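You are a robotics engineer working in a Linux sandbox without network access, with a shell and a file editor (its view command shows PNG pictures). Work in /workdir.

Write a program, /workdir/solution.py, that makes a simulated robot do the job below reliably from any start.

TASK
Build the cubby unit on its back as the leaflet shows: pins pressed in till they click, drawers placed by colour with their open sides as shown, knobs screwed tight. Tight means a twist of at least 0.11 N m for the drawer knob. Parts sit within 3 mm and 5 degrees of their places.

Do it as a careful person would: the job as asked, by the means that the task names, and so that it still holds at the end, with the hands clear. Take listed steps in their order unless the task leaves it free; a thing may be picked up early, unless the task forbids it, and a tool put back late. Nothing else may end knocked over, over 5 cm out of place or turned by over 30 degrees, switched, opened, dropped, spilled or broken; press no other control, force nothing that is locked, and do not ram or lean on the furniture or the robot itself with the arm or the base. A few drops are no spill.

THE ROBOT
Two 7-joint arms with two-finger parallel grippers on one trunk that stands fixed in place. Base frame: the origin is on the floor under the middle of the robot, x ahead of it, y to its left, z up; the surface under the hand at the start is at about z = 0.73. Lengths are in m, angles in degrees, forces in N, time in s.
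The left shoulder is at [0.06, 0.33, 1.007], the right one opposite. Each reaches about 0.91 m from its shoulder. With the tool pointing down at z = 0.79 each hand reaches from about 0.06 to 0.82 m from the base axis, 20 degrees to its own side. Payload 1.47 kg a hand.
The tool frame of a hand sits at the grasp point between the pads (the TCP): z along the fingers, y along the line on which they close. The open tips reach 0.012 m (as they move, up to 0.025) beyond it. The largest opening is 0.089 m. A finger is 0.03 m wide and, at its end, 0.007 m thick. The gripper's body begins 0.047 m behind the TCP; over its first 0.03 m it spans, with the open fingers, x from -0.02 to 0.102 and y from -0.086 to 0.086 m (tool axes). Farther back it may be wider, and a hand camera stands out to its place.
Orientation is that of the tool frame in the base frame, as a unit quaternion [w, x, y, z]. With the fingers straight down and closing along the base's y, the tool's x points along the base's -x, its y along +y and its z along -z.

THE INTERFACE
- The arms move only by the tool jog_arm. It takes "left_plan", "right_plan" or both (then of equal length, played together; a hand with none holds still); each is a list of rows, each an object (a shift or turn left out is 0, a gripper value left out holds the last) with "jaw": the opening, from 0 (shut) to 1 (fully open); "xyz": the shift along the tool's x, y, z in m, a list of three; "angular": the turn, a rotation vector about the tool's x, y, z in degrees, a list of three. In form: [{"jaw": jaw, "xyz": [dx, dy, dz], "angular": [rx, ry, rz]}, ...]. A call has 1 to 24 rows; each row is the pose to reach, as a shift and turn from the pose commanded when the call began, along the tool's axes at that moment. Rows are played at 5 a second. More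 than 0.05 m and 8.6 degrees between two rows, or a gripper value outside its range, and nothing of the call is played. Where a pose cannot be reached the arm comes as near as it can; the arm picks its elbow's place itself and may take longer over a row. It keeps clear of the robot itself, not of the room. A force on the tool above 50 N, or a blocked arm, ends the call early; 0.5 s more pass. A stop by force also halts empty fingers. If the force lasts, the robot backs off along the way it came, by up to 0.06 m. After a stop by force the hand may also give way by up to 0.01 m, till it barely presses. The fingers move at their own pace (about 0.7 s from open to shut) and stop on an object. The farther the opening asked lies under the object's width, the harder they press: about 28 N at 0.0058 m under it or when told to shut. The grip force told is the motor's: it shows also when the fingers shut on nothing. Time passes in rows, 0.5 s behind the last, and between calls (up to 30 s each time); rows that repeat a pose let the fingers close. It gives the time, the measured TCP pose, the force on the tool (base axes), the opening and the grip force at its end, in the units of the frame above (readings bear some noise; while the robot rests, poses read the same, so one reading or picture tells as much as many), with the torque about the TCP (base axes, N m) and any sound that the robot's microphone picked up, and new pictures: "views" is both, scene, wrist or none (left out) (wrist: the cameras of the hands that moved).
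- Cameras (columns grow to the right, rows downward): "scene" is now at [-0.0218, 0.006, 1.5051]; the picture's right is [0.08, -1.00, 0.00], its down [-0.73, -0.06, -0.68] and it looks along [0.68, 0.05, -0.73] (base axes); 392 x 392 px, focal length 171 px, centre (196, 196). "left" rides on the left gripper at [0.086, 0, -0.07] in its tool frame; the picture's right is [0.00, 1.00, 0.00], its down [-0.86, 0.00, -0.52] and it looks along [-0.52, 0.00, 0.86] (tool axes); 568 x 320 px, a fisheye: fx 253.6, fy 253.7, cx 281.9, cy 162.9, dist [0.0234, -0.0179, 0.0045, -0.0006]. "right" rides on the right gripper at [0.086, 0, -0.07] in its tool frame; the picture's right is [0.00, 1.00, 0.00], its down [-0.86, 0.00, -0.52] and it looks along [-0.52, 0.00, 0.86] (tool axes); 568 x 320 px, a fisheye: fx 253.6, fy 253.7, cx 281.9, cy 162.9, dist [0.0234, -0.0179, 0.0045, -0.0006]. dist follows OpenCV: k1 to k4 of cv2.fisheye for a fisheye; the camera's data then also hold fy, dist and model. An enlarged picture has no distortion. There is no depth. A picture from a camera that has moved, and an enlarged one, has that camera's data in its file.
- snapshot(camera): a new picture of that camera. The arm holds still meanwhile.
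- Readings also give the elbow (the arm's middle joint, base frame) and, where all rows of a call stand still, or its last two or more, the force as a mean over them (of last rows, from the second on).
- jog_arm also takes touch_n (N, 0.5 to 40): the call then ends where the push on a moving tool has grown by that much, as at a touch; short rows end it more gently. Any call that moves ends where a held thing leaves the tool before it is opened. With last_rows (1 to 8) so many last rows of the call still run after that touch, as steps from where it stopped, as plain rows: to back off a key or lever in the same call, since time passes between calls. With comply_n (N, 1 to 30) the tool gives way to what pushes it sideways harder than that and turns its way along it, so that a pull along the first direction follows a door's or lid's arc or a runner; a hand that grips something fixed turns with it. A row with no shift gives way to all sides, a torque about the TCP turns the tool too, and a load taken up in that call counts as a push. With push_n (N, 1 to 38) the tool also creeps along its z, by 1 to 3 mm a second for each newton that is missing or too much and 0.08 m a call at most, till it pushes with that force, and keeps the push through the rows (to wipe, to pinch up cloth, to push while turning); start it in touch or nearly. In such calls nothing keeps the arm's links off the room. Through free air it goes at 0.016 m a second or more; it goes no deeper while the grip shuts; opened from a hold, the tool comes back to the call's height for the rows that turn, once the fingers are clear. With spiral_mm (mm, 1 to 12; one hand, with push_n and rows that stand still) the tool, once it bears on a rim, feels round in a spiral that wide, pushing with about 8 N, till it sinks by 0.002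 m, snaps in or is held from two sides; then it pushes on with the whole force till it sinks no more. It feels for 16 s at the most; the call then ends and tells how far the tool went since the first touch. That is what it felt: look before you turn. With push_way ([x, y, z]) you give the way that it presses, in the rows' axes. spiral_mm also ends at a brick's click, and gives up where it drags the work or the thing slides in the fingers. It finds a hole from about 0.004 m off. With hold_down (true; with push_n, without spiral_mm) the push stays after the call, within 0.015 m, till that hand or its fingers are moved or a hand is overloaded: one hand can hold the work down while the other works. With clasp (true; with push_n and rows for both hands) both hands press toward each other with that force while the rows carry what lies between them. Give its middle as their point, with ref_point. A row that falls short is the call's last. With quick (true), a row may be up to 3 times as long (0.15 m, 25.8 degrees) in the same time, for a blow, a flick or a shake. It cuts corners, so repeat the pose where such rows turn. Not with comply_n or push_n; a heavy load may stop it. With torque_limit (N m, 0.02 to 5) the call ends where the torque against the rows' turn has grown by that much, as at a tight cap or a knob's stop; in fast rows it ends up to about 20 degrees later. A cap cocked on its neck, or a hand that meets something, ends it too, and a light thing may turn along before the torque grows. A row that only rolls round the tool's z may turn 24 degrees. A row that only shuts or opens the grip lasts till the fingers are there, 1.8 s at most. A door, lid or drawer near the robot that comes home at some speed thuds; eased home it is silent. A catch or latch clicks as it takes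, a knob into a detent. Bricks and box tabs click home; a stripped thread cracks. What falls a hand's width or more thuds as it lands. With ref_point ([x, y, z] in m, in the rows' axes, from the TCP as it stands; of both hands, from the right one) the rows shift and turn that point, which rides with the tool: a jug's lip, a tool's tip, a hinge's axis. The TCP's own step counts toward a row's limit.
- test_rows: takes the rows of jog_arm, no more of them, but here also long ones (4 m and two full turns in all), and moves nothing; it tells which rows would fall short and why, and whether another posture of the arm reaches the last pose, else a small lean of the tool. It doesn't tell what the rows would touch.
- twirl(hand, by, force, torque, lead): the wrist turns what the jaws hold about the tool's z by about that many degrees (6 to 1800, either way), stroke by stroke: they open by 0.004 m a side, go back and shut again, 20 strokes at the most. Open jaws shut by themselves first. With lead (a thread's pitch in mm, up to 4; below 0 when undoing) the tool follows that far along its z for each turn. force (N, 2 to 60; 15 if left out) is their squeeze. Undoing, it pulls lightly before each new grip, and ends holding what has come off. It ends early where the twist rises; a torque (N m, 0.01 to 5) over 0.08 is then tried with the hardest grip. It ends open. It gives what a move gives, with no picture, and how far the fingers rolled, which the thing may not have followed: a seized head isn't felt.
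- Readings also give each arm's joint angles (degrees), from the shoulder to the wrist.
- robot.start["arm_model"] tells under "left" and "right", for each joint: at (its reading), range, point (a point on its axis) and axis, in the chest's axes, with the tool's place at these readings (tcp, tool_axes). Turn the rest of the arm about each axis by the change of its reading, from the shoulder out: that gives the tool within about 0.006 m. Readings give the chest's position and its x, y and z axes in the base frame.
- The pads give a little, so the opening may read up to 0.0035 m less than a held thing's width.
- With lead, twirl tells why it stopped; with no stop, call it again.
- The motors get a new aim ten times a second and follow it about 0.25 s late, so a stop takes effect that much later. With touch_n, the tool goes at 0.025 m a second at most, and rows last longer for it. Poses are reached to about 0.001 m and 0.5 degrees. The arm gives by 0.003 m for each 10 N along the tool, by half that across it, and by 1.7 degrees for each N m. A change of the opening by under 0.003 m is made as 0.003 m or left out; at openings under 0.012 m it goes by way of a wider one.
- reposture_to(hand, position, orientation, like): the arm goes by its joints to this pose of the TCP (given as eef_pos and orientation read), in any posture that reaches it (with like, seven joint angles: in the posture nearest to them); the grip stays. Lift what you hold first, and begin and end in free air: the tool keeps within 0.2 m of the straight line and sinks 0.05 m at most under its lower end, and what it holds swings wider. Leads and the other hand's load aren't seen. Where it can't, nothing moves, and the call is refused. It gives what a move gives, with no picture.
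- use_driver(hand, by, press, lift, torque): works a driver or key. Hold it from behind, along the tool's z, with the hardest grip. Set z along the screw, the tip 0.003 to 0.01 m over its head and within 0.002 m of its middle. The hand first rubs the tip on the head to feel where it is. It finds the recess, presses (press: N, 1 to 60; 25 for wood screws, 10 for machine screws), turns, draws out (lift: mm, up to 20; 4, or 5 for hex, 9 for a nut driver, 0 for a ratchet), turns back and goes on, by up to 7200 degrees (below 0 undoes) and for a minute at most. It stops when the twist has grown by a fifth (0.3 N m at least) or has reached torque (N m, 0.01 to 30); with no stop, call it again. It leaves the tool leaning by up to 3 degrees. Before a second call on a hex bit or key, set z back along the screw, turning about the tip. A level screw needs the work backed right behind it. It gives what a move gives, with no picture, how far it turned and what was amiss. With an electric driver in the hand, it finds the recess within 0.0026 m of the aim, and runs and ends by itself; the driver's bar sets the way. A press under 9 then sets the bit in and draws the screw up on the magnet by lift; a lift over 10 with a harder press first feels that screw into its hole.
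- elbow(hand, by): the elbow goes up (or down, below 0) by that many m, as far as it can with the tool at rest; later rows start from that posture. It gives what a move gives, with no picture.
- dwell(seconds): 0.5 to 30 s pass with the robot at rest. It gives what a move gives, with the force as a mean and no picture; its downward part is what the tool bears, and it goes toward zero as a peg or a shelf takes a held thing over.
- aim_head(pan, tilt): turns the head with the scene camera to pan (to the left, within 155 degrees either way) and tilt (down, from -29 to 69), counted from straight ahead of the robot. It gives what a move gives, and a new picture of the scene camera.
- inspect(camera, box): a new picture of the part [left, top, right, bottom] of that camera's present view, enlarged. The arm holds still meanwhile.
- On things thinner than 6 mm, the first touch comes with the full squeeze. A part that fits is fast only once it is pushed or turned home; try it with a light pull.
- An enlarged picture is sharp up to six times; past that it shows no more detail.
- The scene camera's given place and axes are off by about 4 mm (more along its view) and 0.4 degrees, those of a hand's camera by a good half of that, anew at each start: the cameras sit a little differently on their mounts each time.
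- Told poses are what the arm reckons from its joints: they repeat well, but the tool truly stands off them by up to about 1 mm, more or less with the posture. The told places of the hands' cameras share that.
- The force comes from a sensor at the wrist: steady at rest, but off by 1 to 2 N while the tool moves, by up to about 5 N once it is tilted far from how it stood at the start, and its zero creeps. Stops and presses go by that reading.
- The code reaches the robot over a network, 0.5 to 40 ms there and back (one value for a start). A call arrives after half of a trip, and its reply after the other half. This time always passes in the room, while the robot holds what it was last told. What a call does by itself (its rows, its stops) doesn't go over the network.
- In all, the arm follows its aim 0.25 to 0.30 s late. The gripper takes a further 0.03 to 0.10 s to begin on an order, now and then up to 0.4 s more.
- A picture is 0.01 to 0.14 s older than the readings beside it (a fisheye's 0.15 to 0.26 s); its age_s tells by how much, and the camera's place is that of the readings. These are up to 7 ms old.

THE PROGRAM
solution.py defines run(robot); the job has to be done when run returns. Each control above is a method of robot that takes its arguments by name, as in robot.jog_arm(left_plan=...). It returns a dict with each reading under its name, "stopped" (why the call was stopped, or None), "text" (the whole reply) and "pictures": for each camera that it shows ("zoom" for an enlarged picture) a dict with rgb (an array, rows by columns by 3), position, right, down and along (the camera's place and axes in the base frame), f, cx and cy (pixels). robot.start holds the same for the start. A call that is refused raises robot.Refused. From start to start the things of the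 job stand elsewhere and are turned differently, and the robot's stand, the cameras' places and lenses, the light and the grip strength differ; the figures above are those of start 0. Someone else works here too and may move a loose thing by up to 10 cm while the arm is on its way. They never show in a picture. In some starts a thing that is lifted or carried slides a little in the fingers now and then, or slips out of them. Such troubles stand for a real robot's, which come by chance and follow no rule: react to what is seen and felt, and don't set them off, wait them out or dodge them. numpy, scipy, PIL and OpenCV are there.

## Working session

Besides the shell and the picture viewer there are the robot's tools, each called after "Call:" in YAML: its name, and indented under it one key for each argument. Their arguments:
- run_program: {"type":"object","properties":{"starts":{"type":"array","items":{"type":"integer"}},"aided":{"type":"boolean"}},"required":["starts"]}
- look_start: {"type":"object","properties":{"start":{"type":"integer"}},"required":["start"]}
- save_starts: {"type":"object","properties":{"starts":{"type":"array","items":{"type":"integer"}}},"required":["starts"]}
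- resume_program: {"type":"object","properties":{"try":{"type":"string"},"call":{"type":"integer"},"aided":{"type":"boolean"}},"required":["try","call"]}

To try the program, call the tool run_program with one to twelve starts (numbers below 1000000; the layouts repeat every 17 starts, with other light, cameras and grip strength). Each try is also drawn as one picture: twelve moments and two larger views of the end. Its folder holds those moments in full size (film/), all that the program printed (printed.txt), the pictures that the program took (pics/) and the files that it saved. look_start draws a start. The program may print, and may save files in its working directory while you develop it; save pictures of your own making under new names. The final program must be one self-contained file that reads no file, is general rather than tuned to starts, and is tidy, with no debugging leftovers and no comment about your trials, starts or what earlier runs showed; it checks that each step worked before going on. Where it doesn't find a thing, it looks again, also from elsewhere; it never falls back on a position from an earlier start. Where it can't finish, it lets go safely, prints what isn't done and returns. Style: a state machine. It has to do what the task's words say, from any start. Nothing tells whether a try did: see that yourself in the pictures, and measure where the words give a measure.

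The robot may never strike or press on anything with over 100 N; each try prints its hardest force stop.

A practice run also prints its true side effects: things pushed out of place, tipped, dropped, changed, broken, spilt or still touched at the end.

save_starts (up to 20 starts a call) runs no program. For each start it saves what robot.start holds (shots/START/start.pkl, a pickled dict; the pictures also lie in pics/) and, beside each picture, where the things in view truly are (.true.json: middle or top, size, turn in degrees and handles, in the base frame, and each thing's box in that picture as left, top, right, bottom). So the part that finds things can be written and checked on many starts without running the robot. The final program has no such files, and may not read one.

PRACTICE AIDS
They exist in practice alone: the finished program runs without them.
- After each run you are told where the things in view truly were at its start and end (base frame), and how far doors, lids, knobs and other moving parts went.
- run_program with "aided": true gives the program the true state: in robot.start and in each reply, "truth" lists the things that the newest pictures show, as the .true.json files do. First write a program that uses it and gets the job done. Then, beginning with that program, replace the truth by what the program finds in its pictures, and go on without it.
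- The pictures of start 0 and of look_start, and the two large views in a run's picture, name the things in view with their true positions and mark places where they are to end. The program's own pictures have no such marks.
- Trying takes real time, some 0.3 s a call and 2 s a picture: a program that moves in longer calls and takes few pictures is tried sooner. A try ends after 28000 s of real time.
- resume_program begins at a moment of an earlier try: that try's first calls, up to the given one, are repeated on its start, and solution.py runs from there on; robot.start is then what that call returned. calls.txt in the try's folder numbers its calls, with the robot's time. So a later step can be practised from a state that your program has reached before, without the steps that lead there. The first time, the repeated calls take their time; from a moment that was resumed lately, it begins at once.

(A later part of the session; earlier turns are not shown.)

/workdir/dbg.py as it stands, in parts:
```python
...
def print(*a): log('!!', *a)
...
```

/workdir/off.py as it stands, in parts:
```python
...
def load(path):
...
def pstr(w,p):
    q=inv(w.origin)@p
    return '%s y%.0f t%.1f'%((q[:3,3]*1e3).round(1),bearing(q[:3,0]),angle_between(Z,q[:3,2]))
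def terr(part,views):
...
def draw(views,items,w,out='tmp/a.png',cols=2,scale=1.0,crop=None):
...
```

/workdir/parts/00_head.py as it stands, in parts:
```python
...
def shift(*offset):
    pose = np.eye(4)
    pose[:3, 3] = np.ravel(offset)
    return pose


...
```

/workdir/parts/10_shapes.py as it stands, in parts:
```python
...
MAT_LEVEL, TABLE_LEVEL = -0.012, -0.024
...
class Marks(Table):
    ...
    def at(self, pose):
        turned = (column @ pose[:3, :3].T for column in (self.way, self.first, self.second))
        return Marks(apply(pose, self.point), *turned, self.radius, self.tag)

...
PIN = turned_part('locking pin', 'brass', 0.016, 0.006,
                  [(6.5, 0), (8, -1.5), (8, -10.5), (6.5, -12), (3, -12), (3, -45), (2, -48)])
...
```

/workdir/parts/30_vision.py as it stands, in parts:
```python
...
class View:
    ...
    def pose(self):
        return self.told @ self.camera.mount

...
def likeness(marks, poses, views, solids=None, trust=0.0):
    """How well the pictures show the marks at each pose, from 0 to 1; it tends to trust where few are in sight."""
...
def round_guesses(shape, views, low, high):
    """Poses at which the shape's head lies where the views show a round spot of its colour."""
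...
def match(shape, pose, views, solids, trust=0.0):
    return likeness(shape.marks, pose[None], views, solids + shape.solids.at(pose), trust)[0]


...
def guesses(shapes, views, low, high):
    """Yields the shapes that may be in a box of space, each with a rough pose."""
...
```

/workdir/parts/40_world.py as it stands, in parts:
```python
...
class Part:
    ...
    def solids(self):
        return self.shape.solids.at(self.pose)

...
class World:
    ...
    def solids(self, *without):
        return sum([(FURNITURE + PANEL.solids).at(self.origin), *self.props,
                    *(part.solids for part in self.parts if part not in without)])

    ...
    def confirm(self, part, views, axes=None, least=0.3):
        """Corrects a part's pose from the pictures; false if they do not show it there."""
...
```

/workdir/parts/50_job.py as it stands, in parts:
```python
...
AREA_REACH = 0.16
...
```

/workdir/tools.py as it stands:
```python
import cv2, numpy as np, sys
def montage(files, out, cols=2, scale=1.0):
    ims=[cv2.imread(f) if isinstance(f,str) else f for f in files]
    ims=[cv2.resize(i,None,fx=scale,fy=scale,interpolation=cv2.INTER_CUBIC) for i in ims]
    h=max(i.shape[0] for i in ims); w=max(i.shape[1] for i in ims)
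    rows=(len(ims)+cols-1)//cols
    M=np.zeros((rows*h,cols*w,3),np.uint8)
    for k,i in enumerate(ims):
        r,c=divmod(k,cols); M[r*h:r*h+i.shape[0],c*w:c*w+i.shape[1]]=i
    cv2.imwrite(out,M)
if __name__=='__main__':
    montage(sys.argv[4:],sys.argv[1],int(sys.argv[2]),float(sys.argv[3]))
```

View /workdir/runs/014_start4/film.png

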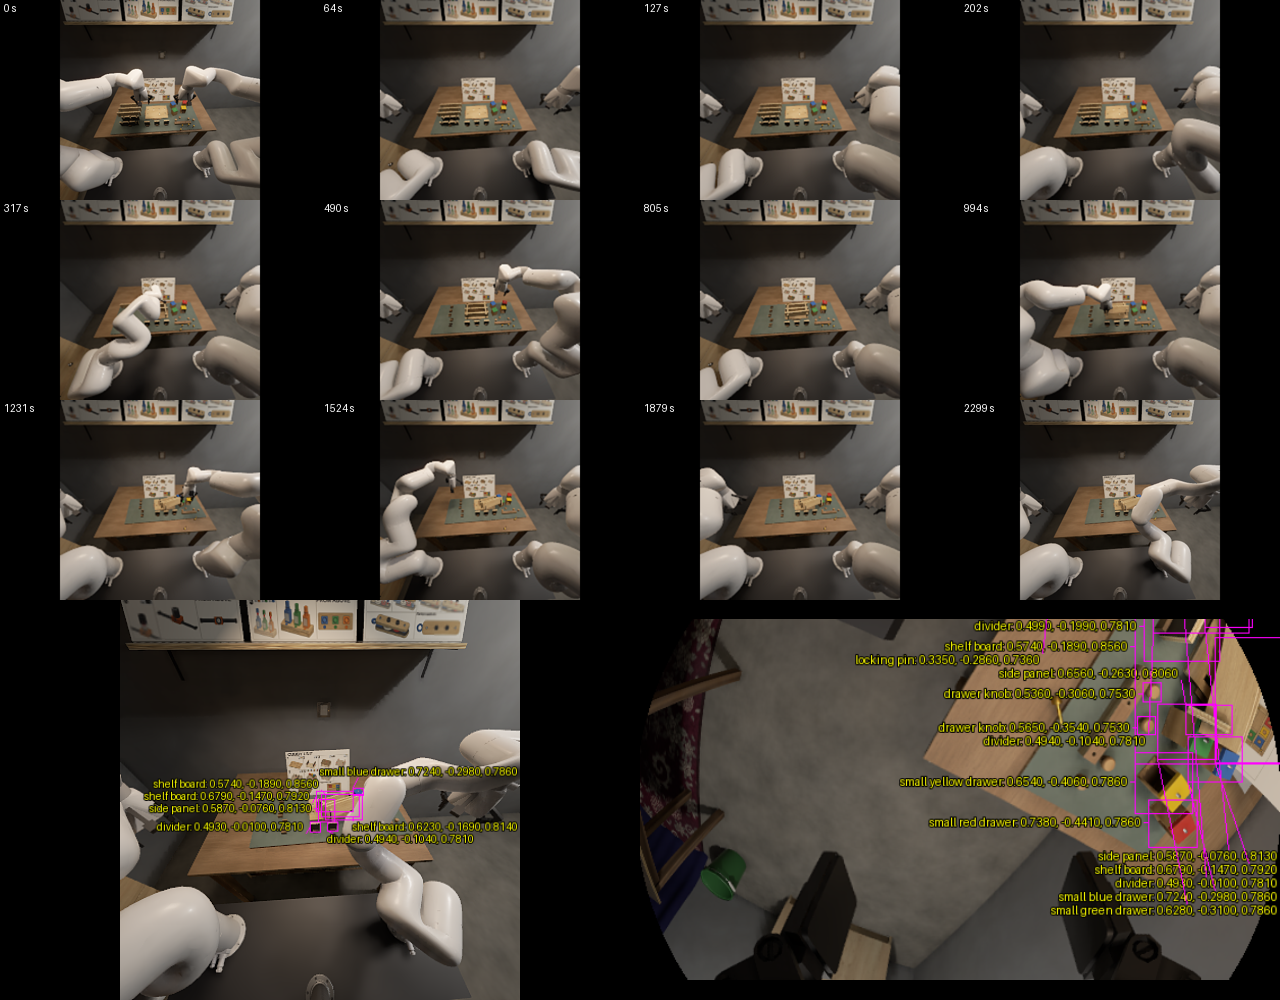

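```bash
cd /workdir && cut -c1-200 runs/014_start4/log.txt | awk '$1<130' | head -50; echo; grep -v '^ *[0-9.]* *+' runs/014_start9/log.txt | cut -c1-250 | awk '$1>100' | head -60
```

```text
   0.0 FIND_KIT #0
   5.1 READ_LEAFLET #5
   5.1 CALIBRATE #6
  33.4 [539.8  -0.4 754. ] ['green', 'blue', 'yellow', 'red']
  33.4 SURVEY #28
  55.1   update [9, 10, 11, 12] [-130. -290.   20.] y-0 t0.0 cpu 8 missing {'side panel': 2, 'shelf board': 3, 'locking pin': 2, 'divider': 3, 'blue drawer': 1, 'red drawer': 1}
  55.1     + yellow drawer 0.58 [ -12.1 -304.5   68. ] y-96 t0.0 ERR[-0.6  0.   0.5] ty-95.0 tt0
  55.1     + green drawer 0.48 [ -34.3 -199.2   68. ] y110 t0.0 ERR[0.6 0.2 0.5] ty110.0 tt0
  55.1     + block 0.46 [-147.4 -266.4    4.6] y-90 t88.8 
  55.1     + knob 0.44 [-114.7 -340.5   12.7] y-0 t0.5 
  55.1     + knob 0.43 [-123.9 -202.6   10. ] y-0 t0.0 ERR[ 0.  -0.7 -0. ] ty107.0 tt0
  55.1     + locking pin 0.40 [-200.9 -247.6   36. ] y-0 t0.0 ERR[ 1.3 -1.   0. ] ty178.0 tt0
  55.1     + locking pin 0.40 [-234.8 -225.6   24. ] y-0 t0.0 ERR[ 1.2 -1.3 -0. ] ty-83.0 tt0
  55.1     + knob 0.39 [-131.7 -391.5   10. ] y-0 t0.0 
  55.1     + knob 0.40 [ -95.4 -250.2   10. ] y-0 t0.0 ERR[ 0.8 -0.1 -0. ] ty-90.0 tt0
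  81.0   confirm yellow drawer [13, 14, 15, 16] True 0.47>0.50 d [ 2.  -0.6 -0. ] rot 0.0 [ -10.1 -305.1   68. ] y-95 t0.0 ERR[ 1.3 -0.6  0.5] ty-95.0 tt0 [0.0, -0.78, -0.38, -0.58]
  81.0   update [13, 14, 15, 16] [  90. -290.   20.] y-0 t0.0 cpu 5 missing {'side panel': 2, 'shelf board': 3, 'locking pin': 2, 'divider': 3}
  81.0     + blue drawer 0.56 [  60.3 -199.4   68. ] y19 t0.0 ERR[ 0.2 -0.5  0.5] ty20.0 tt0
  81.0     + red drawer 0.53 [  71.2 -341.5   68. ] y-13 t0.0 ERR[0.9 0.5 0.5] ty-13.0 tt0
 105.0   update [17, 18, 19, 20] [-30. 290.  20.] y-0 t0.0 cpu 4 missing {'locking pin': 2, 'divider': 3}
 105.0     + shelf board 0.62 [ 91.6 300.   58. ] y-90 t0.0 ERR[-0.1  0.1  0. ] ty-90.0 tt0
 105.0     + shelf board 0.60 [ 31.7 300.1  58. ] y-90 t0.0 ERR[-0.  -0.2  0. ] ty-90.0 tt0
 105.0     + side panel 0.59 [-148.  270.   66.] y90 t0.0 ERR[ 0.4 -1.1 -0. ] ty0.0 tt0
 105.0     + side panel 0.58 [-87.8 270.1  66. ] y90 t0.0 ERR[ 0.6 -0.8 -0. ] ty0.0 tt0
 105.0     + shelf board 0.55 [-28.  300.2  58. ] y90 t0.0 ERR[ 0.2 -0.4  0. ] ty-90.0 tt0
 112.5    #72 test_rows {} right hand would fall short: row 4, 5 (row 4: joint 1 at its end (1 is at the shoulder); short by 0.011 m and 11.0 degrees; another posture of the arm [] tcp [-136.6   33.8 
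 116.4    #74 reposture_to {}  [] tcp [-29.4  41.1 319.1] w88.8
 127.9   update [21, 22, 23, 24] [-80.  -0.  20.] y-0 t0.0 cpu 2 missing {'locking pin': 2}
 127.9     + divider 0.58 [-158.3    0.7   66. ] y-89 t0.0 ERR[ 1.5 -0.6 -0. ] ty0.0 tt0
 127.9     + divider 0.55 [-158.9   95.5   66. ] y-88 t0.0 ERR[ 0.4 -0.8 -0. ] ty0.0 tt0
 127.9     + divider 0.55 [-158.4  -94.3   66. ] y90 t0.0 ERR[ 2.  -0.5 -0. ] ty0.0 tt0

 107.6   update [17, 18, 19, 20] [-30. 290.  20.] y0 t0.0 cpu 5 missing {'locking pin': 2, 'divider': 3}
 130.2   update [21, 22, 23, 24] [-80.   0.  20.] y0 t0.0 cpu 2 missing {'locking pin': 2}
 149.9   update [25, 26, 27, 28] [100.   0.  20.] y0 t0.0 cpu 1 missing {'locking pin': 2}
 168.7   update [29, 30, 31, 32] [130. 300.  20.] y0 t0.0 cpu 1 missing {'locking pin': 2}
 186.9   update [33, 34, 35, 36] [-170.  300.   20.] y0 t0.0 cpu 1 missing {'locking pin': 2}
 197.7    #131 test_rows {} right hand would fall short: row 6, 7 (row 6: the arm would meet the robot's body; short by 0.003 m and 26.0 degrees; another posture of the arm reach [] tcp [ -51.7 -540.6  239.8] w88.9
 200.9    #133 reposture_to {}  [] tcp [-192.  -400.2  325.7] w88.9
 201.8   update [37, 38, 39, 40] [   0. -500.   20.] y0 t0.0 cpu 1 missing {'locking pin': 2}
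 220.1   update [41, 42, 43, 44] [  0. 500.  20.] y0 t0.0 cpu 1 missing {'locking pin': 2}
 220.1 STEP 0 side panel right [-90.9 269.7  66. ] y90 t0.0 lean 0 roll 34 g [ 0.   0.  -4.1] w12 FIT 0.0 cpu 0.3
 220.1 PICK #149
 220.1    #150 test_rows {} right hand would fall short: row 6 (row 6: the arm would meet the robot's body; short by 0.046 m and 191.0 degrees; another posture of the arm reaches [] tcp [-191.6 -399.9  325.9] w88.9
 226.9    #152 reposture_to {}  [] tcp [-90.7 269.8 216.5] w88.9
 228.1   confirm side panel [45] True 0.32>0.49 d [-2.2 -1.2 -0. ] rot 0.0 [-93.1 268.5  66. ] y90 t0.0 ERR[-0.8 -1.4 -0.1] ty0.0 tt0
 235.3   confirm side panel [46] True 0.29>0.34 d [-0.1 -0.2 -1.2] rot 1.3 [-93.8 267.7 151.8] y90 t1.3 ERR[-0.6 -3.  -0.8] ty0.0 tt1
 235.3   leg FIT [   0. -100.   70.] y0 t0.0 0.0
 235.3 FIT #162
 238.5    #164 jog_arm {} stopped in row 14 (right hand): the held thing left the tool; the commanded pose is now the measured one [] tcp [ -6.8 -70.5 181.3] w0.0
 238.5 !! FIT: the right hand did not get there: stopped in row 14 (right hand): the held thing left the tool; the commanded pose is now the measured one
 238.5 RECOVER #164
 238.5 SURVEY #164
 257.3   update [47, 48, 49, 50] [ -6.8 -70.5  20. ] y0 t0.0 cpu 2 missing {'locking pin': 2}
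 275.6   update [51, 52, 53, 54] [-80.   0.  20.] y0 t0.0 cpu 1 missing {'locking pin': 2}
 294.0   update [55, 56, 57, 58] [100.   0.  20.] y0 t0.0 cpu 1 missing {'locking pin': 2}
 312.3   update [59, 60, 61, 62] [  90. -290.   20.] y0 t0.0 cpu 1 missing {'locking pin': 2}
 329.9   update [63, 64, 65, 66] [-130. -290.   20.] y0 t0.0 cpu 2 missing {'locking pin': 1}
 349.6   update [67, 68, 69, 70] [-30. 290.  20.] y0 t0.0 cpu 1 missing {'locking pin': 1}
 369.7   update [71, 72, 73, 74] [130. 300.  20.] y0 t0.0 cpu 1 missing {'locking pin': 1}
 388.6   update [75, 76, 77, 78] [-170.  300.   20.] y0 t0.0 cpu 1 missing {'locking pin': 1}
 406.9   update [79, 80, 81, 82] [   0. -500.   20.] y0 t0.0 cpu 1 missing {'locking pin': 1}
 417.6    #291 test_rows {} left hand would fall short: row 6, 7 (row 6: the arm would meet the robot's body; short by 0.002 m and 28.0 degrees; another posture of the arm reache [] tcp [-53.  538.6 239.5] w88.9
 420.4    #293 reposture_to {}  [] tcp [-192.8  599.6  325.8] w88.9
 421.3   update [83, 84, 85, 86] [  0. 500.  20.] y0 t0.0 cpu 1 missing {'locking pin': 1}
 421.3 STEP 0 side panel right [-150.8  269.8   66. ] y-90 t0.0 lean 0 roll 29 g [ 0.   0.  -4.1] w12 FIT 0.0 cpu 0.0
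 421.3 PICK #296
 421.3    #297 test_rows {} right hand would fall short: row 4, 5, 6 (row 4: the arm would meet the other arm; short by 0.145 m and 6.0 degrees; no clear posture reaches the last [] tcp [-191.9 -400.1  326. ] w88.6
 423.1 !! PICK: reposture_to was refused: it found no way there; nothing moved
 423.1 RECOVER #299
 423.1 SURVEY #299
 433.5    #309 test_rows {} right hand would fall short: row 6, 7, 8 (row 6: the arm would meet the robot's body; short by 0.002 m and 42.0 degrees; another posture of the arm re [] tcp [-255.9 -410.7  240.1] w88.6
 436.8    #311 reposture_to {}  [] tcp [-191.9 -399.8  325.9] w88.6
 437.8   update [87, 88, 89, 90] [-191.8 -400.1   20. ] y0 t0.0 cpu 2 missing {'side panel': 1}
 437.8    #315 test_rows {} right hand would fall short: row 6, 7, 8, 9, 10 (row 6: the arm would meet the robot's body; short by 0.01 m and 125.0 degrees; another posture of the [] tcp [-192.1 -399.9  325.7] w88.6
 444.5    #317 reposture_to {}  [] tcp [-111.5 -227.2  319.6] w88.6
 453.3    #327 test_rows {} right hand would fall short: row 6, 7 (row 6: the arm would meet the robot's body; short by 0.001 m and 17.0 degrees; another posture of the arm reach [] tcp [-184.2 -326.4  240.1] w88.6
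 460.2    #329 reposture_to {}  [] tcp [-192.3 -400.   326.5] w88.6
 461.1   update [91, 92, 93, 94] [-130. -290.   20.] y0 t0.0 cpu 2 missing {'side panel': 1}
 472.9    #342 test_rows {} right hand would fall short: row 7, 8 (row 7: the arm would meet the robot's body; short by 0.002 m and 21.0 degrees; another posture of the arm reach [] tcp [ -63.5 -514.3  239.7] w88.6
 475.9    #344 reposture_to {}  [] tcp [-191.6 -400.   325.8] w88.6
 476.9   update [95, 96, 97, 98] [   0. -500.   20.] y0 t0.0 cpu 1 missing {'side panel': 1}
 476.9    #348 test_rows {} right hand would fall short: row 6, 7, 8, 9, 10 (row 6: joint 7 at its end (1 is at the shoulder); short by 0.021 m and 152.0 degrees; another posture [] tcp [-191.7 -399.8  325.9] w88.6
 483.0    #350 reposture_to {}  [] tcp [ 103.  -225.9  320. ] w88.6
 491.8    #360 test_rows {} right hand would fall short: row 6, 7 (row 6: the arm would meet the robot's body; short by 0.004 m and 35.0 degrees; another posture of the arm reach [] tcp [  39.3 -330.9  239.7] w88.6
 498.8    #362 reposture_to {}  [] tcp [-192.2 -400.   326.2] w88.6
 499.7   update [99, 100, 101, 102] [  90. -290.   20.] y0 t0.0 cpu 1 missing {'side panel': 1}
 519.0   update [103, 104, 105, 106] [-80.   0.  20.] y0 t0.0 cpu 1 missing {'side panel': 1}
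 538.6   update [107, 108, 109, 110] [100.   0.  20.] y0 t0.0 cpu 1 missing {'side panel': 1}
 538.6    #392 test_rows {} left hand would fall short: row 6, 7, 8, 9, 10 (row 6: the arm would meet the robot's body; short by 0.012 m and 111.0 degrees; another posture of the [] tcp [-192.4  600.5  326.4] w88.9
 546.1    #394 reposture_to {}  [] tcp [-231.3  279.2  320.2] w88.9
 561.1   update [111, 112, 113, 114] [-170.  300.   20.] y0 t0.0 cpu 1 missing {}
```

```bash
cd /workdir && cat > t8.py <<'EOF'
from off import *
from tools import montage
# t8.py run c-number ... : draw confirm
run=sys.argv[1]; L=[]
for n in sys.argv[2:]:
    w,views,d=load('runs/%s/c%03d.pkl'%(run,int(n))); part=w.parts[d['part']]; before=part.pose
    sol=w.solids(part)
    e=likeness(part.shape.marks[part.shape.marks.tag<0],before[None],views,sol+part.shape.solids.at(before)) if 0 else 0
    ok=w.confirm(part,views,d['axes'])
    cm=part.shape.marks[part.shape.marks.tag>=0]
    print(n,part.shape.name,ok,'%.2f %.2f'%tuple(match(part.shape,p,views,sol,.65) for p in (before,part.pose)),'col %.2f'%likeness(cm,part.pose[None],views,sol+part.solids,.65)[0],pstr(w,part.pose),terr(part,views)[1])
    draw(views,[(part.shape,before),(part.shape,part.pose)],w,out='tmp/b.png',cols=1,scale=.8)
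    im=cv2.imread('tmp/b.png'); L+=[im[k:k+512] for k in range(0,len(im),512)]
montage(L,'tmp/a.png',3)
EOF
python3 t8.py 014_start4 45 46 47 75 76 77 64
```

```text
45 side panel True 0.47 0.57 col 0.90 [-147.3  271.    66. ] y90 t0.0 ERR[ 1.  -0.1 -0. ] ty0.0 tt0
46 side panel False 0.24 0.24 col 0.65 [-147.   270.7  153. ] y90 t0.2 ERR[ 0.3 -0.5 -0.1] ty0.0 tt1
47 side panel False 0.24 0.24 col 0.79 [  0.2 -99.9  93.9] y-180 t0.3 ERR[-1.3 -1.2 -0.1] ty90.0 tt0
75 locking pin True 0.32 0.46 col 0.71 [-235.6 -224.8   24. ] y-0 t0.0 ERR[ 0.5 -0.4 -0. ] ty-83.0 tt0
76 locking pin False 0.20 0.20 col 0.59 [-236.4 -224.5  111.1] y-0 t0.1 ERR[-0.3 -1.2  0.1] ty-83.0 tt1
77 locking pin False 0.19 0.19 col 0.57 [ 65.   99.2 133.4] y90 t0.0 ERR[ 0.3 -0.8  0.4] ty7.0 tt1
64 shelf board True 0.30 0.36 col 0.78 [-26.4 298.8 137.6] y90 t1.0 ERR[ 0.8 -1.2 -7.4] ty-90.0 tt0
```

View /workdir/tmp/a.png

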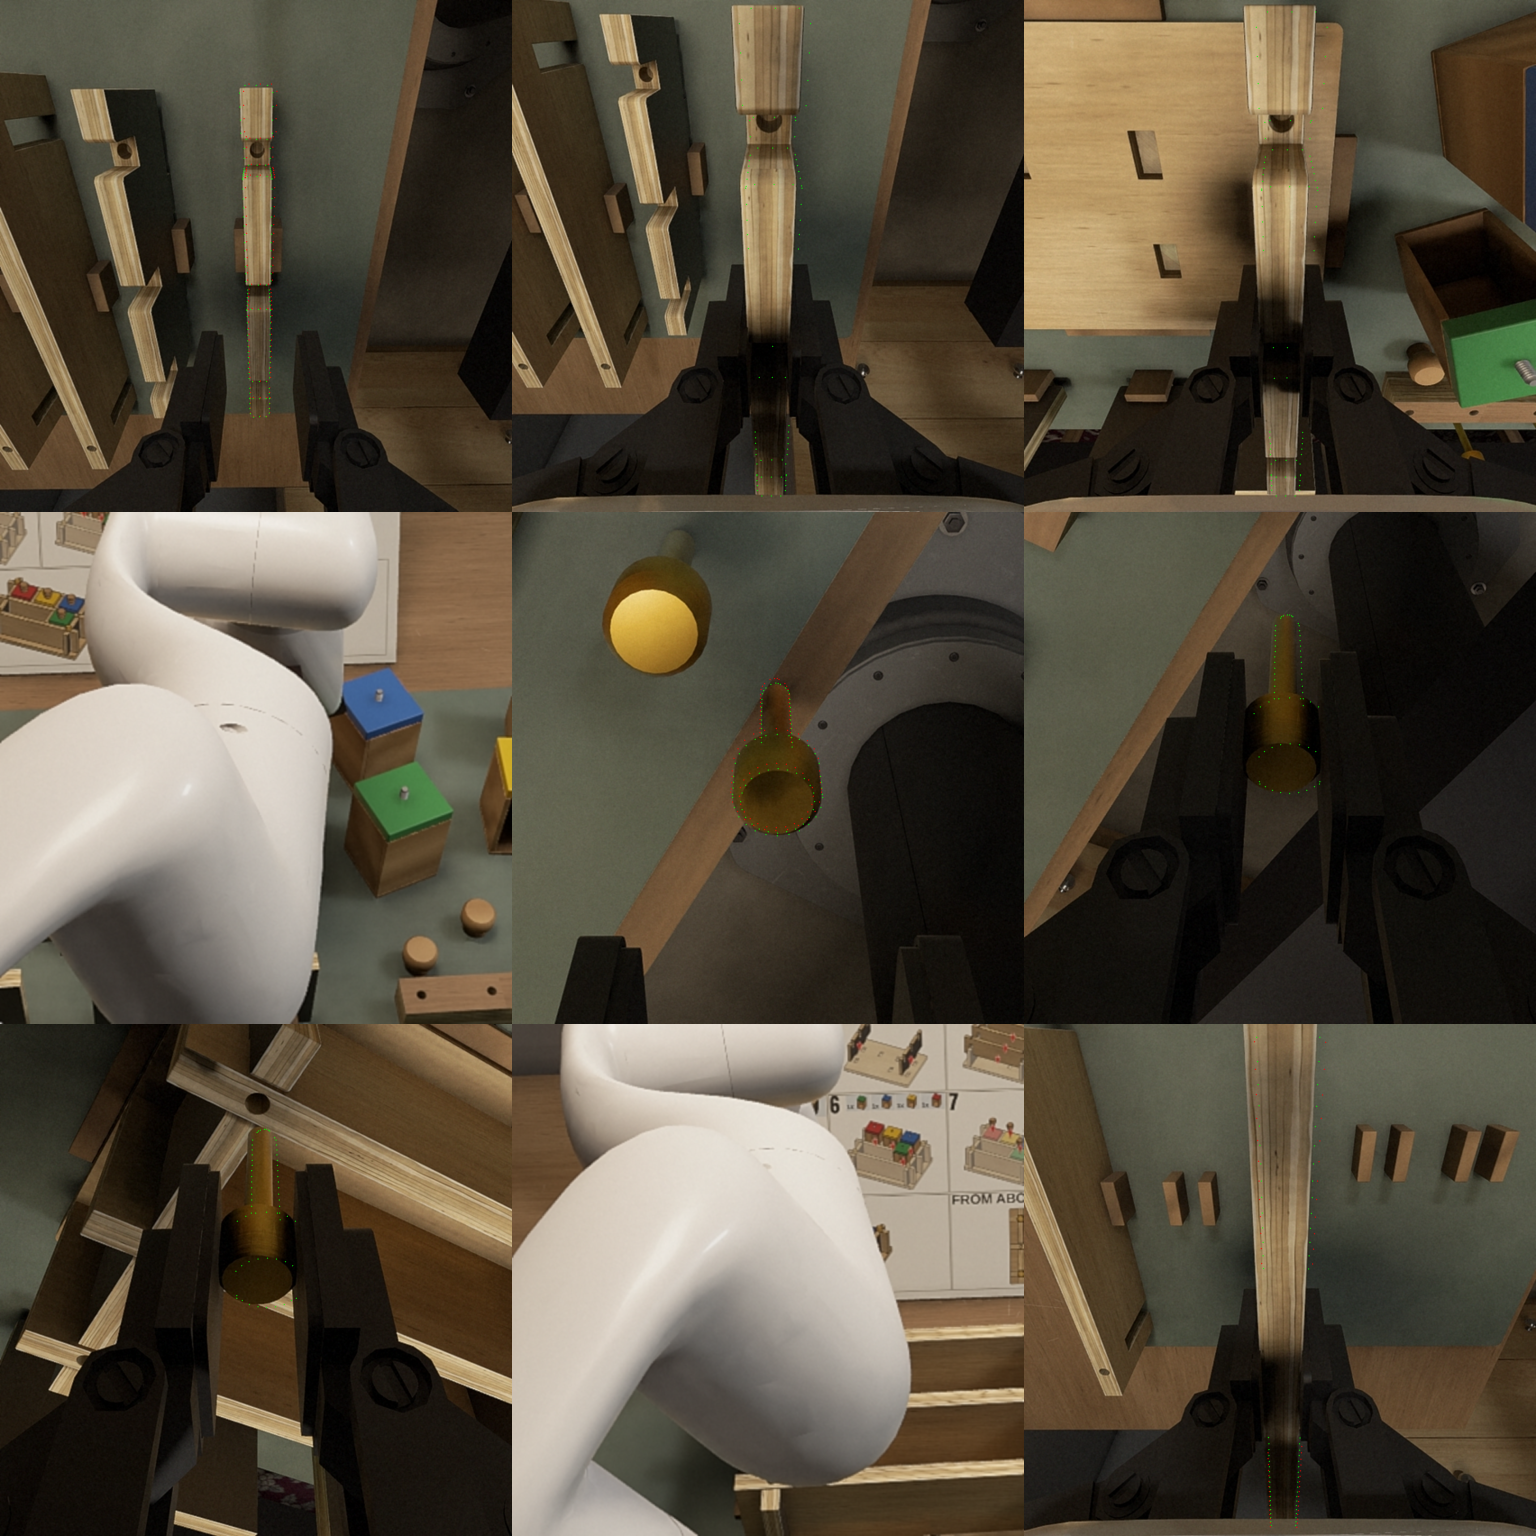

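```bash
cd /workdir && grep -v 'update\|test_rows\|reposture\|SURVEY\|RECOVER' runs/014_start9/log.txt | cut -c1-200 | awk '$1>250' | head -40; echo; grep -v 'update\|test_rows\|reposture\|SURVEY\|RECOVER' runs/014_start4/log.txt | cut -c1-190 | awk '$1>960' | head -40; for s in 1 3 8; do echo == $s; grep 'pin\|missing\|stopped\|!!' runs/014_start$s/log.txt | cut -c1-170 | awk '$1<330' | head -22; done
```

```text
 257.3     + side panel 0.44 [ 14.1 -92.2   6. ] y-159 t90.0 ERR[ 3.4 -3.7 -0.1] ty102.0 tt90
 329.9     + locking pin 0.44 [-160.1 -290.9   40.4] y0 t2.2 
 421.3 STEP 0 side panel right [-150.8  269.8   66. ] y-90 t0.0 lean 0 roll 29 g [ 0.   0.  -4.1] w12 FIT 0.0 cpu 0.0
 421.3 PICK #296
 437.8     + locking pin 0.40 [-192.6 -329.2   36. ] y0 t0.0 
 561.1     + side panel 0.52 [-150.7  269.4   66. ] y90 t0.0 ERR[ 1.6 -0.5 -0.1] ty0.0 tt0
 561.1 STEP 0 side panel left [-150.7  269.4   66. ] y90 t0.0 lean 15 roll -72 g [ 5.4  0.  -4.9] w12 FIT 0.3 cpu 0.0
 561.1 PICK #407
 564.8   confirm side panel [115] True 0.46>0.60 d [-1.4 -0.4  0. ] rot 0.0 [-152.1  269.1   66. ] y90 t0.0 ERR[ 0.1 -0.8 -0.1] ty0.0 tt0
 571.9   confirm side panel [116] True 0.51>0.55 d [-0.   1.1  0. ] rot 0.3 [-151.4  269.9  153.1] y90 t0.5 ERR[-0.1  0.3  0.2] ty0.0 tt0
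 571.9   leg FIT [   0. -100.   70.] y180 t0.0 0.3
 571.9 FIT #417
 575.9   confirm side panel [117, 118] True 0.39>0.41 d [ 0.5 -0.1 -1.5] rot 0.3 [   0.4 -100.    92.6] y180 t0.3 ERR[ 1.3 -0.2 -0.4] ty90.0 tt1
 578.4    #423 jog_arm {'touch_n': 12} stopped in row 5 (left hand): the force on the tool changed by as much as was asked; the commanded pose now lies on the row's line, as far along as th [] tcp [  
 595.7    #424 jog_arm {'push_n': 10, 'spiral_mm': 4}  [] tcp [  -1.1 -102.8   79.7] w11.9
 597.1    #425 jog_arm {'touch_n': 12} stopped in row 4 (left hand): the force on the tool changed by as much as was asked; the commanded pose now lies on the row's line, as far along as th [] tcp [  
 614.2    #426 jog_arm {'push_n': 10, 'spiral_mm': 4}  [] tcp [  -1.6 -103.2   79. ] w11.9
 615.4    #427 jog_arm {'touch_n': 12} stopped in row 3 (left hand): the force on the tool changed by as much as was asked; the commanded pose now lies on the row's line, as far along as th [] tcp [  
 632.5    #428 jog_arm {'push_n': 10, 'spiral_mm': 4}  [] tcp [  -2.4 -104.8   78.2] w11.9
 632.5 !! FIT: the side panel does not go in
 636.1   confirm side panel [119] True 0.26>0.35 d [ 3.3 -0.2 -4.8] rot 2.8 [   4.9 -104.   142.9] y179 t2.7 ERR[ 4.6 -0.1 -7.3] ty89.0 tt11
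 636.1   leg FIT [   0. -100.   70.] y180 t0.0 0.3
 636.1 FIT #430
 637.6   confirm side panel [120, 121] True 0.30>0.32 d [ 0.3 -0.  -0.2] rot 1.7 [ -0.5 -98.6  88.7] y-180 t1.9 ERR[ 4.3  0.3 -7.6] ty91.0 tt9
 640.2    #436 jog_arm {'touch_n': 12} stopped in row 4 (left hand): the force on the tool changed by as much as was asked; the commanded pose now lies on the row's line, as far along as th [] tcp [ -
 657.4    #437 jog_arm {'push_n': 10, 'spiral_mm': 4}  [] tcp [ -8.8 -98.1  77.4] w11.9
 675.1    #439 jog_arm {'push_n': 10, 'spiral_mm': 4}  [] tcp [ -8.5 -98.3  76.9] w11.9
 692.8    #441 jog_arm {'push_n': 10, 'spiral_mm': 4}  [] tcp [ -9.6 -98.4  76.2] w11.9
 692.8 !! FIT: the side panel does not go in
 696.3   confirm side panel [122] True 0.32>0.34 d [ 1.1  0.  -0.5] rot 0.6 [ -1.2 -97.4 141.8] y-179 t0.7 ERR[  6.4  -0.3 -11. ] ty91.0 tt11
 696.3   leg FIT [   0. -100.   70.] y180 t0.0 0.3
 696.3 FIT #443
 697.9   confirm side panel [123, 124] True 0.36>0.41 d [ 0.3 -0.   2.2] rot 0.7 [ -0.4 -99.6  91.1] y179 t1.3 ERR[ 5.9 -0.5 -8.5] ty90.0 tt11
 700.3    #449 jog_arm {'touch_n': 12} stopped in row 4 (left hand): the force on the tool changed by as much as was asked; the commanded pose now lies on the row's line, as far along as th [] tcp [-1
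 717.5    #450 jog_arm {'push_n': 10, 'spiral_mm': 4}  [] tcp [-11.2 -99.3  75.5] w11.9
 718.6    #451 jog_arm {'touch_n': 12} stopped in row 2 (left hand): the force on the tool changed by as much as was asked; the commanded pose now lies on the row's line, as far along as th [] tcp [-1
 735.8    #452 jog_arm {'push_n': 10, 'spiral_mm': 4}  [] tcp [-13.5 -99.1  75.1] w11.9
 753.5    #454 jog_arm {'push_n': 10, 'spiral_mm': 4}  [] tcp [-13.5 -99.2  74.7] w11.9
 753.5 !! FIT: the side panel does not go in
 757.2   confirm side panel [125] True 0.37>0.42 d [ 0.5 -0.1 -2.2] rot 0.7 [ -4.9 -98.7 142.6] y180 t0.7 ERR[  6.7   0.4 -12.2] ty90.0 tt10

 982.5 STEP 0 side panel left [-41.   91.5  78.4] y-178 t5.6 lean 6 roll 37 g [64.   0.  -4.1] w12 FIT 0.0 cpu 0.1
 982.5 PICK #665
 987.5   confirm side panel [184] True 0.18>0.28 d [-0.6  2.   0.5] rot 0.3 [-41.6  93.6  78.9] y-178 t5.3 
 994.5   confirm side panel [185] False 0.17>0.17 d [0. 0. 0.] rot 0.0 [-41.4  94.1 165.8] y-178 t5.4 
 994.5   leg FIT [  -0. -100.   70.] y180 t0.0 0.0
 994.5 FIT #675
 998.0    #677 jog_arm {} stopped in row 11 (left hand): the held thing left the tool; the commanded pose is now the measured one ['heard: thud'] tcp [ -64.3 -101.1   91.5] w0.0
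 998.0 !! FIT: the left hand did not get there: stopped in row 11 (left hand): the held thing left the tool; the commanded pose is now the measured one
1022.3   confirm green drawer [186, 187, 188, 189] False 0.01>0.01 d [0. 0. 0.] rot 0.0 [ -36.  -200.2   68. ] y110 t0.0  [0.0, -0.7, -0.89, -0.89]
1022.3   confirm knob [186, 187, 188, 189] False 0.04>0.04 d [0. 0. 0.] rot 0.0 [-125.2 -202.2   10. ] y-0 t0.0 
1022.3   confirm knob [186, 187, 188, 189] False 0.01>0.01 d [0. 0. 0.] rot 0.0 [ -96.5 -250.1   10. ] y-0 t0.0 
1022.3   confirm blue drawer [186, 187, 188, 189] False 0.02>0.02 d [0. 0. 0.] rot 0.0 [  57.7 -199.6   68. ] y20 t0.0  [0.0, -0.66, -0.81, -0.52]
1022.3   confirm divider [186, 187, 188, 189] False 0.04>0.04 d [0. 0. 0.] rot 0.0 [-161.4    0.2   66. ] y-90 t0.0 
1022.3   confirm divider [186, 187, 188, 189] False 0.04>0.04 d [0. 0. 0.] rot 0.0 [-161.2  -94.2   66. ] y90 t0.0 
1022.3   confirm shelf board [186, 187, 188, 189] False 0.06>0.06 d [0. 0. 0.] rot 0.0 [54.9 -5.3 -0. ] y92 t180.0 
1022.3   confirm shelf board [186, 187, 188, 189] False 0.06>0.06 d [0. 0. 0.] rot 0.0 [-26.5 -34.3  11. ] y-89 t163.2 
1022.3     + divider 0.57 [-46.8 -10.7  70. ] y92 t0.0 ERR[ 0.1 -1.4  4. ] ty2.0 tt0
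1022.3     + divider 0.54 [ -41.  -198.8   66. ] y92 t0.0 ERR[ 0.9 -0.4 -0. ] ty2.0 tt0
1022.3     + shelf board 0.41 [ 105.8 -193.    87.5] y-69 t37.3 
1022.3     + shelf board 0.39 [  54.8 -200.2  135.1] y-69 t28.2 ERR[  6.2 -17.    2.2] ty111.0 tt26
1046.4   confirm shelf board [190, 191, 192, 193] False 0.04>0.04 d [0. 0. 0.] rot 0.0 [65.9 -0.5 70.9] y91 t0.4 
1046.4   confirm divider [190, 191, 192, 193] False 0.04>0.04 d [0. 0. 0.] rot 0.0 [-161.5   95.    66. ] y-89 t0.0 
1046.4     + divider 0.52 [ -48.1 -103.9   69.4] y-88 t4.3 ERR[ 0.9 -0.5  3.5] ty2.0 tt5
1068.1   confirm locking pin [194, 195, 196, 197] False 0.00>0.00 d [0. 0. 0.] rot 0.0 [52.2 94.4 89.1] y-106 t7.7 
1090.5   confirm yellow drawer [198, 199, 200, 201] False 0.02>0.02 d [0. 0. 0.] rot 0.0 [ -12.2 -305.3   68. ] y-95 t0.0  [0.0, -2.27, -1.18, -1.77]
1090.5   confirm block [198, 199, 200, 201] False 0.01>0.01 d [0. 0. 0.] rot 0.0 [-149.6 -266.     4.7] y-90 t89.5 
1090.5   confirm knob [198, 199, 200, 201] False 0.04>0.04 d [0. 0. 0.] rot 0.0 [-116.6 -340.3   12.5] y168 t3.8 
1090.5   confirm locking pin [198, 199, 200, 201] False 0.02>0.02 d [0. 0. 0.] rot 0.0 [-202.9 -247.3   36. ] y-0 t0.0 
1090.5   confirm knob [198, 199, 200, 201] False 0.08>0.08 d [0. 0. 0.] rot 0.0 [-133.4 -391.2   10. ] y-0 t0.0 
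1090.5   confirm locking pin [198, 199, 200, 201] False 0.01>0.01 d [0. 0. 0.] rot 0.0 [-197.6 -311.4   36. ] y-0 t0.0 
1090.5   confirm locking pin [198, 199, 200, 201] False 0.01>0.01 d [0. 0. 0.] rot 0.0 [-215.7 -355.2   36. ] y-0 t0.0 
1090.5     + block 0.45 [ -34.8 -373.7   14. ] y-88 t0.0 
1090.5     + knob 0.45 [  -5.5 -305.4   10. ] y-0 t0.0 ERR[-0.   0.2 -0. ] ty107.0 tt0
1090.5     + knob 0.44 [   7.6 -444.7   10. ] y-0 t0.0 
1090.5     + knob 0.42 [  23.7 -352.7   10. ] y-0 t0.0 ERR[ 0.5  1.  -0. ] ty-90.0 tt0
1090.5     + knob 0.36 [   8.6 -445.7  -12. ] y180 t180.0 
1115.6   confirm red drawer [202, 203, 204, 205] False 0.01>0.01 d [0. 0. 0.] rot 0.0 [  69.3 -342.2   68. ] y-104 t0.0  [0.0, -0.09, -0.38, -0.14]
1115.6   confirm shelf board [202, 203, 204, 205] False 0.21>0.21 d [0. 0. 0.] rot 0.0 [ 105.8 -193.    87.5] y-69 t37.3 
1115.6     + yellow drawer 0.48 [ 112.  -406.7   68. ] y-94 t0.0 ERR[ 0.  -0.4  0.5] ty-94.0 tt0
1157.8   confirm block [210, 211, 212, 213] True 0.49>0.55 d [-2.3 -0.1  0. ] rot 0.0 [ -37.5 -374.9   14. ] y-88 t0.0 
== 1
  54.5   update [9, 10, 11, 12] [-130. -290.   20.] y0 t0.0 cpu 10 missing {'side panel': 2, 'shelf board': 3, 'divider': 3, 'blue drawer': 1, 'red drawer': 1}
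  54.5     + locking pin 0.46 [-225.9 -229.3   35.9] y0 t0.0 ERR[ 0.6  0.9 -0. ] ty24.0 tt0
  54.5     + locking pin 0.46 [-167.  -184.2   27. ] y-5 t34.1 ERR[ 2.2  0.2 -0.5] ty78.0 tt35
  54.5     + locking pin 0.42 [-172.5 -316.1   34.6] y-2 t8.8 
  54.5     + locking pin 0.39 [-190.9 -418.1   35.9] y0 t0.0 
  82.8   update [13, 14, 15, 16] [  90. -290.   20.] y0 t0.0 cpu 5 missing {'side panel': 2, 'shelf board': 3, 'divider': 3}
 105.0   update [17, 18, 19, 20] [-30. 290.  20.] y0 t0.0 cpu 4 missing {'divider': 3}
 126.2   update [21, 22, 23, 24] [-80.   0.  20.] y0 t0.0 cpu 1 missing {}
 234.2 STEP 5 locking pin right [-190.9 -418.1   35.9] y0 t0.0 lean 15 roll 98 g [-2.7 -4.7  8.3] w16 FIT 1.8 cpu 0.8
 241.2   confirm locking pin [55] True 0.55>0.65 d [ 0.3  0.5 -0. ] rot 0.0 [-190.6 -417.5   35.9] y0 t0.0 
 248.6   confirm locking pin [56] True 0.30>0.31 d [ 0.1  0.1 -0.2] rot 0.4 [-190.9 -417.6  123.7] y0 t0.2 
 252.9   confirm locking pin [57, 58] False 0.17>0.17 d [0. 0. 0.] rot 0.0 [ 63.1 100.1 133.6] y-60 t0.1 
 255.5    #200 jog_arm {'touch_n': 7} stopped in row 5 (right hand): the force on the tool changed by as much as was asked; the commanded pose now lies on the row's line,
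 273.8    #202 jog_arm {'touch_n': 7} stopped in row 3 (right hand): the force on the tool changed by as much as was asked; the commanded pose now lies on the row's line,
 291.3    #203 jog_arm {'push_n': 10, 'spiral_mm': 4} stopped in row 4 (right hand): it sank and bears again, or is held from two sides; the commanded pose is now the mea
 300.4 !! FASTEN: the locking pin did not go home
 323.6   update [59, 60, 61, 62] [64.7 99.7 20.1] y0 t0.0 cpu 2 missing {}
 323.6     + locking pin 0.46 [63.7 99.2 81.4] y0 t0.8 
== 3
  57.1   update [9, 10, 11, 12] [-130. -290.   20.] y0 t0.0 cpu 11 missing {'side panel': 2, 'shelf board': 3, 'locking pin': 2, 'divider': 3, 'blue drawer': 1, 'red draw
  57.1     + locking pin 0.45 [-193.5 -258.9   36. ] y0 t0.0 ERR[ 0.3  0.7 -0. ] ty-47.0 tt0
  57.1     + locking pin 0.38 [-190.5 -292.8   36. ] y0 t0.0 
  86.6   update [13, 14, 15, 16] [  90. -290.   20.] y0 t0.0 cpu 6 missing {'side panel': 2, 'shelf board': 3, 'locking pin': 2, 'divider': 3}
 112.4   update [17, 18, 19, 20] [-30. 290.  20.] y0 t0.0 cpu 4 missing {'locking pin': 2, 'divider': 3}
 134.7   update [21, 22, 23, 24] [-80.   0.  20.] y0 t0.0 cpu 2 missing {'locking pin': 1}
 134.7     + locking pin 0.42 [-204.3 -114.5   36. ] y0 t0.0 ERR[ 0.5  1.1 -0. ] ty123.0 tt0
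 156.5   update [25, 26, 27, 28] [100.   0.  20.] y0 t0.0 cpu 1 missing {'locking pin': 1}
 176.4   update [29, 30, 31, 32] [130. 300.  20.] y0 t0.0 cpu 1 missing {'locking pin': 1}
 195.1   update [33, 34, 35, 36] [-170.  300.   20.] y0 t0.0 cpu 1 missing {'locking pin': 1}
 211.3   update [37, 38, 39, 40] [   0. -500.   20.] y0 t0.0 cpu 1 missing {}
 211.3     + locking pin 0.49 [-136.2 -354.3   36. ] y0 t0.0 
== 8
  55.2   update [9, 10, 11, 12] [-130. -290.   20.] y0 t0.0 cpu 10 missing {'side panel': 2, 'shelf board': 3, 'divider': 3, 'blue drawer': 1, 'red drawer': 1}
  55.2     + locking pin 0.50 [-206.7 -226.1   36. ] y0 t0.0 ERR[-0.5  0.7 -0. ] ty119.0 tt0
  55.2     + locking pin 0.45 [-144.9 -172.    36. ] y0 t0.0 ERR[-0.6  0.6 -0. ] ty92.0 tt0
  55.2     + locking pin 0.44 [-134.7 -302.9   36. ] y0 t0.0 
  55.2     + locking pin 0.40 [-192.5 -354.9   36. ] y0 t0.0 
  83.3   update [13, 14, 15, 16] [  90. -290.   20.] y0 t0.0 cpu 5 missing {'side panel': 2, 'shelf board': 3, 'divider': 3}
 105.5   update [17, 18, 19, 20] [-30. 290.  20.] y0 t0.0 cpu 5 missing {'divider': 3}
 127.5   update [21, 22, 23, 24] [-80.   0.  20.] y0 t0.0 cpu 2 missing {}
 226.0    #177 jog_arm {'touch_n': 12} stopped in row 14 (left hand): the force on the tool changed by as much as was asked; the commanded pose now lies on the row's line
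 235.5    #178 jog_arm {'push_n': 10, 'spiral_mm': 4} stopped in row 4 (left hand): it sank and bears again, or is held from two sides; the commanded pose is now the meas
 238.8 STEP 5 locking pin left [-206.7 -226.1   36. ] y0 t0.0 lean 0 roll -114 g [0. 0. 9.] w16 FIT 1.0 cpu 0.9
 243.1   confirm locking pin [55] True 0.32>0.44 d [-1.4  0.  -0. ] rot 0.0 [-208.1 -226.1   36. ] y0 t0.0 ERR[-2.   0.7 -0. ] ty119.0 tt0
 250.4   confirm locking pin [56] True 0.32>0.33 d [ 0.2  0.  -0. ] rot 1.0 [-208.3 -225.7  122.7] y0 t0.9 ERR[-2.1  0.1  0.7] ty119.0 tt1
 254.6   confirm locking pin [57, 58] False 0.19>0.19 d [0. 0. 0.] rot 0.0 [ 65.1  99.1 133.4] y90 t0.3 ERR[ 0.2 -1.8  0.4] ty-152.0 tt1
 265.5 !! FASTEN: the locking pin did not go home
 282.4   update [59, 60, 61, 62] [ 64.3 100.2  20. ] y0 t0.0 cpu 2 missing {}
 282.4     + locking pin 0.48 [ 64.  100.8  81. ] y0 t0.6 ERR[-0.9  0.9 -1. ] ty-152.0 tt0
 292.9 !! FASTEN: the locking pin did not go home
 308.9   update [63, 64, 65, 66] [64.3 99.6 20. ] y0 t0.0 cpu 2 missing {}
 308.9     + locking pin 0.38 [ 64.4 100.6  81.1] y0 t1.2 ERR[-0.5  0.5 -0.8] ty-152.0 tt0
 318.1 !! FASTEN: the locking pin did not go home
```

```bash
cd /workdir && cat > t7.py <<'EOF'
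from off import *
from tools import montage
L=[]
for run,miss in (('014_start4',[(-.1976,-.3114),(-.2157,-.3552)]),('014_start9',[(-.1601,-.2909),(-.1926,-.3292)]),('014_start3',[(-.1362,-.3543),(-.2043,-.1145)])):
    w,views,d=load('runs/%s/u009.pkl'%run)
    centre=d['centre']; reach=AREA_REACH
    low = np.array([*centre[:2] - reach, w.origin[2, 3] + TABLE_LEVEL])
    G=round_guesses(PIN,views,low,low+[2*reach,2*reach,.17])
    rough=list(guesses([PIN],views,low,low+[2*reach,2*reach,.17]))
    it=[]
    for m in miss:
        t=w.origin@shift(*m,.036); it.append((PIN,t))
        print(run,m,'true %.2f'%match(PIN,t,views,w.solids()),'seed',norm(G[:,:3,3]-t[:3,3],axis=1).min()*1e3,[(pstr(w,p),round(match(s,p,views,w.solids()),2)) for s,p in rough if norm(p[:3,3]-t[:3,3])<.02])
    print(len(rough))
    draw(views,it,w,out='tmp/b.png',cols=4,scale=.7,crop=(it[0][1][:3,3],.09)); L.append(cv2.imread('tmp/b.png'))
montage(L,'tmp/a.png',1)
EOF
python3 t7.py
```

```text
014_start4 (-0.1976, -0.3114) true 0.30 seed 4.239054479237555 [('[-195.6 -311.5   39.2] y27 t1.5', 0.36)]
014_start4 (-0.2157, -0.3552) true 0.29 seed 3.9042631422639604 [('[-214.5 -354.4   38.6] y-23 t4.8', 0.34)]
33
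014_start9 (-0.1601, -0.2909) true 0.20 seed 3.755771747114649 [('[-161.  -290.5   41.5] y-8 t3.9', 0.27), ('[-161.2 -287.6   38.9] y91 t36.4', 0.18), ('[-160.8 -292.7   41.7] y-87 t43.0', 0.19)]
014_start9 (-0.1926, -0.3292) true 0.28 seed 0.4485112217681292 [('[-192.3 -327.7   38.7] y-63 t1.9', 0.3), ('[-191.1 -326.    36.1] y96 t30.1', 0.19)]
34
014_start3 (-0.1362, -0.3543) true 0.32 seed 2.6831991285615855 [('[-136.8 -353.6   37. ] y2 t0.9', 0.33), ('[-136.2 -353.4   36.8] y-35 t9.5', 0.27)]
014_start3 (-0.2043, -0.1145) true 0.48 seed 119.11092945464323 []
25
```

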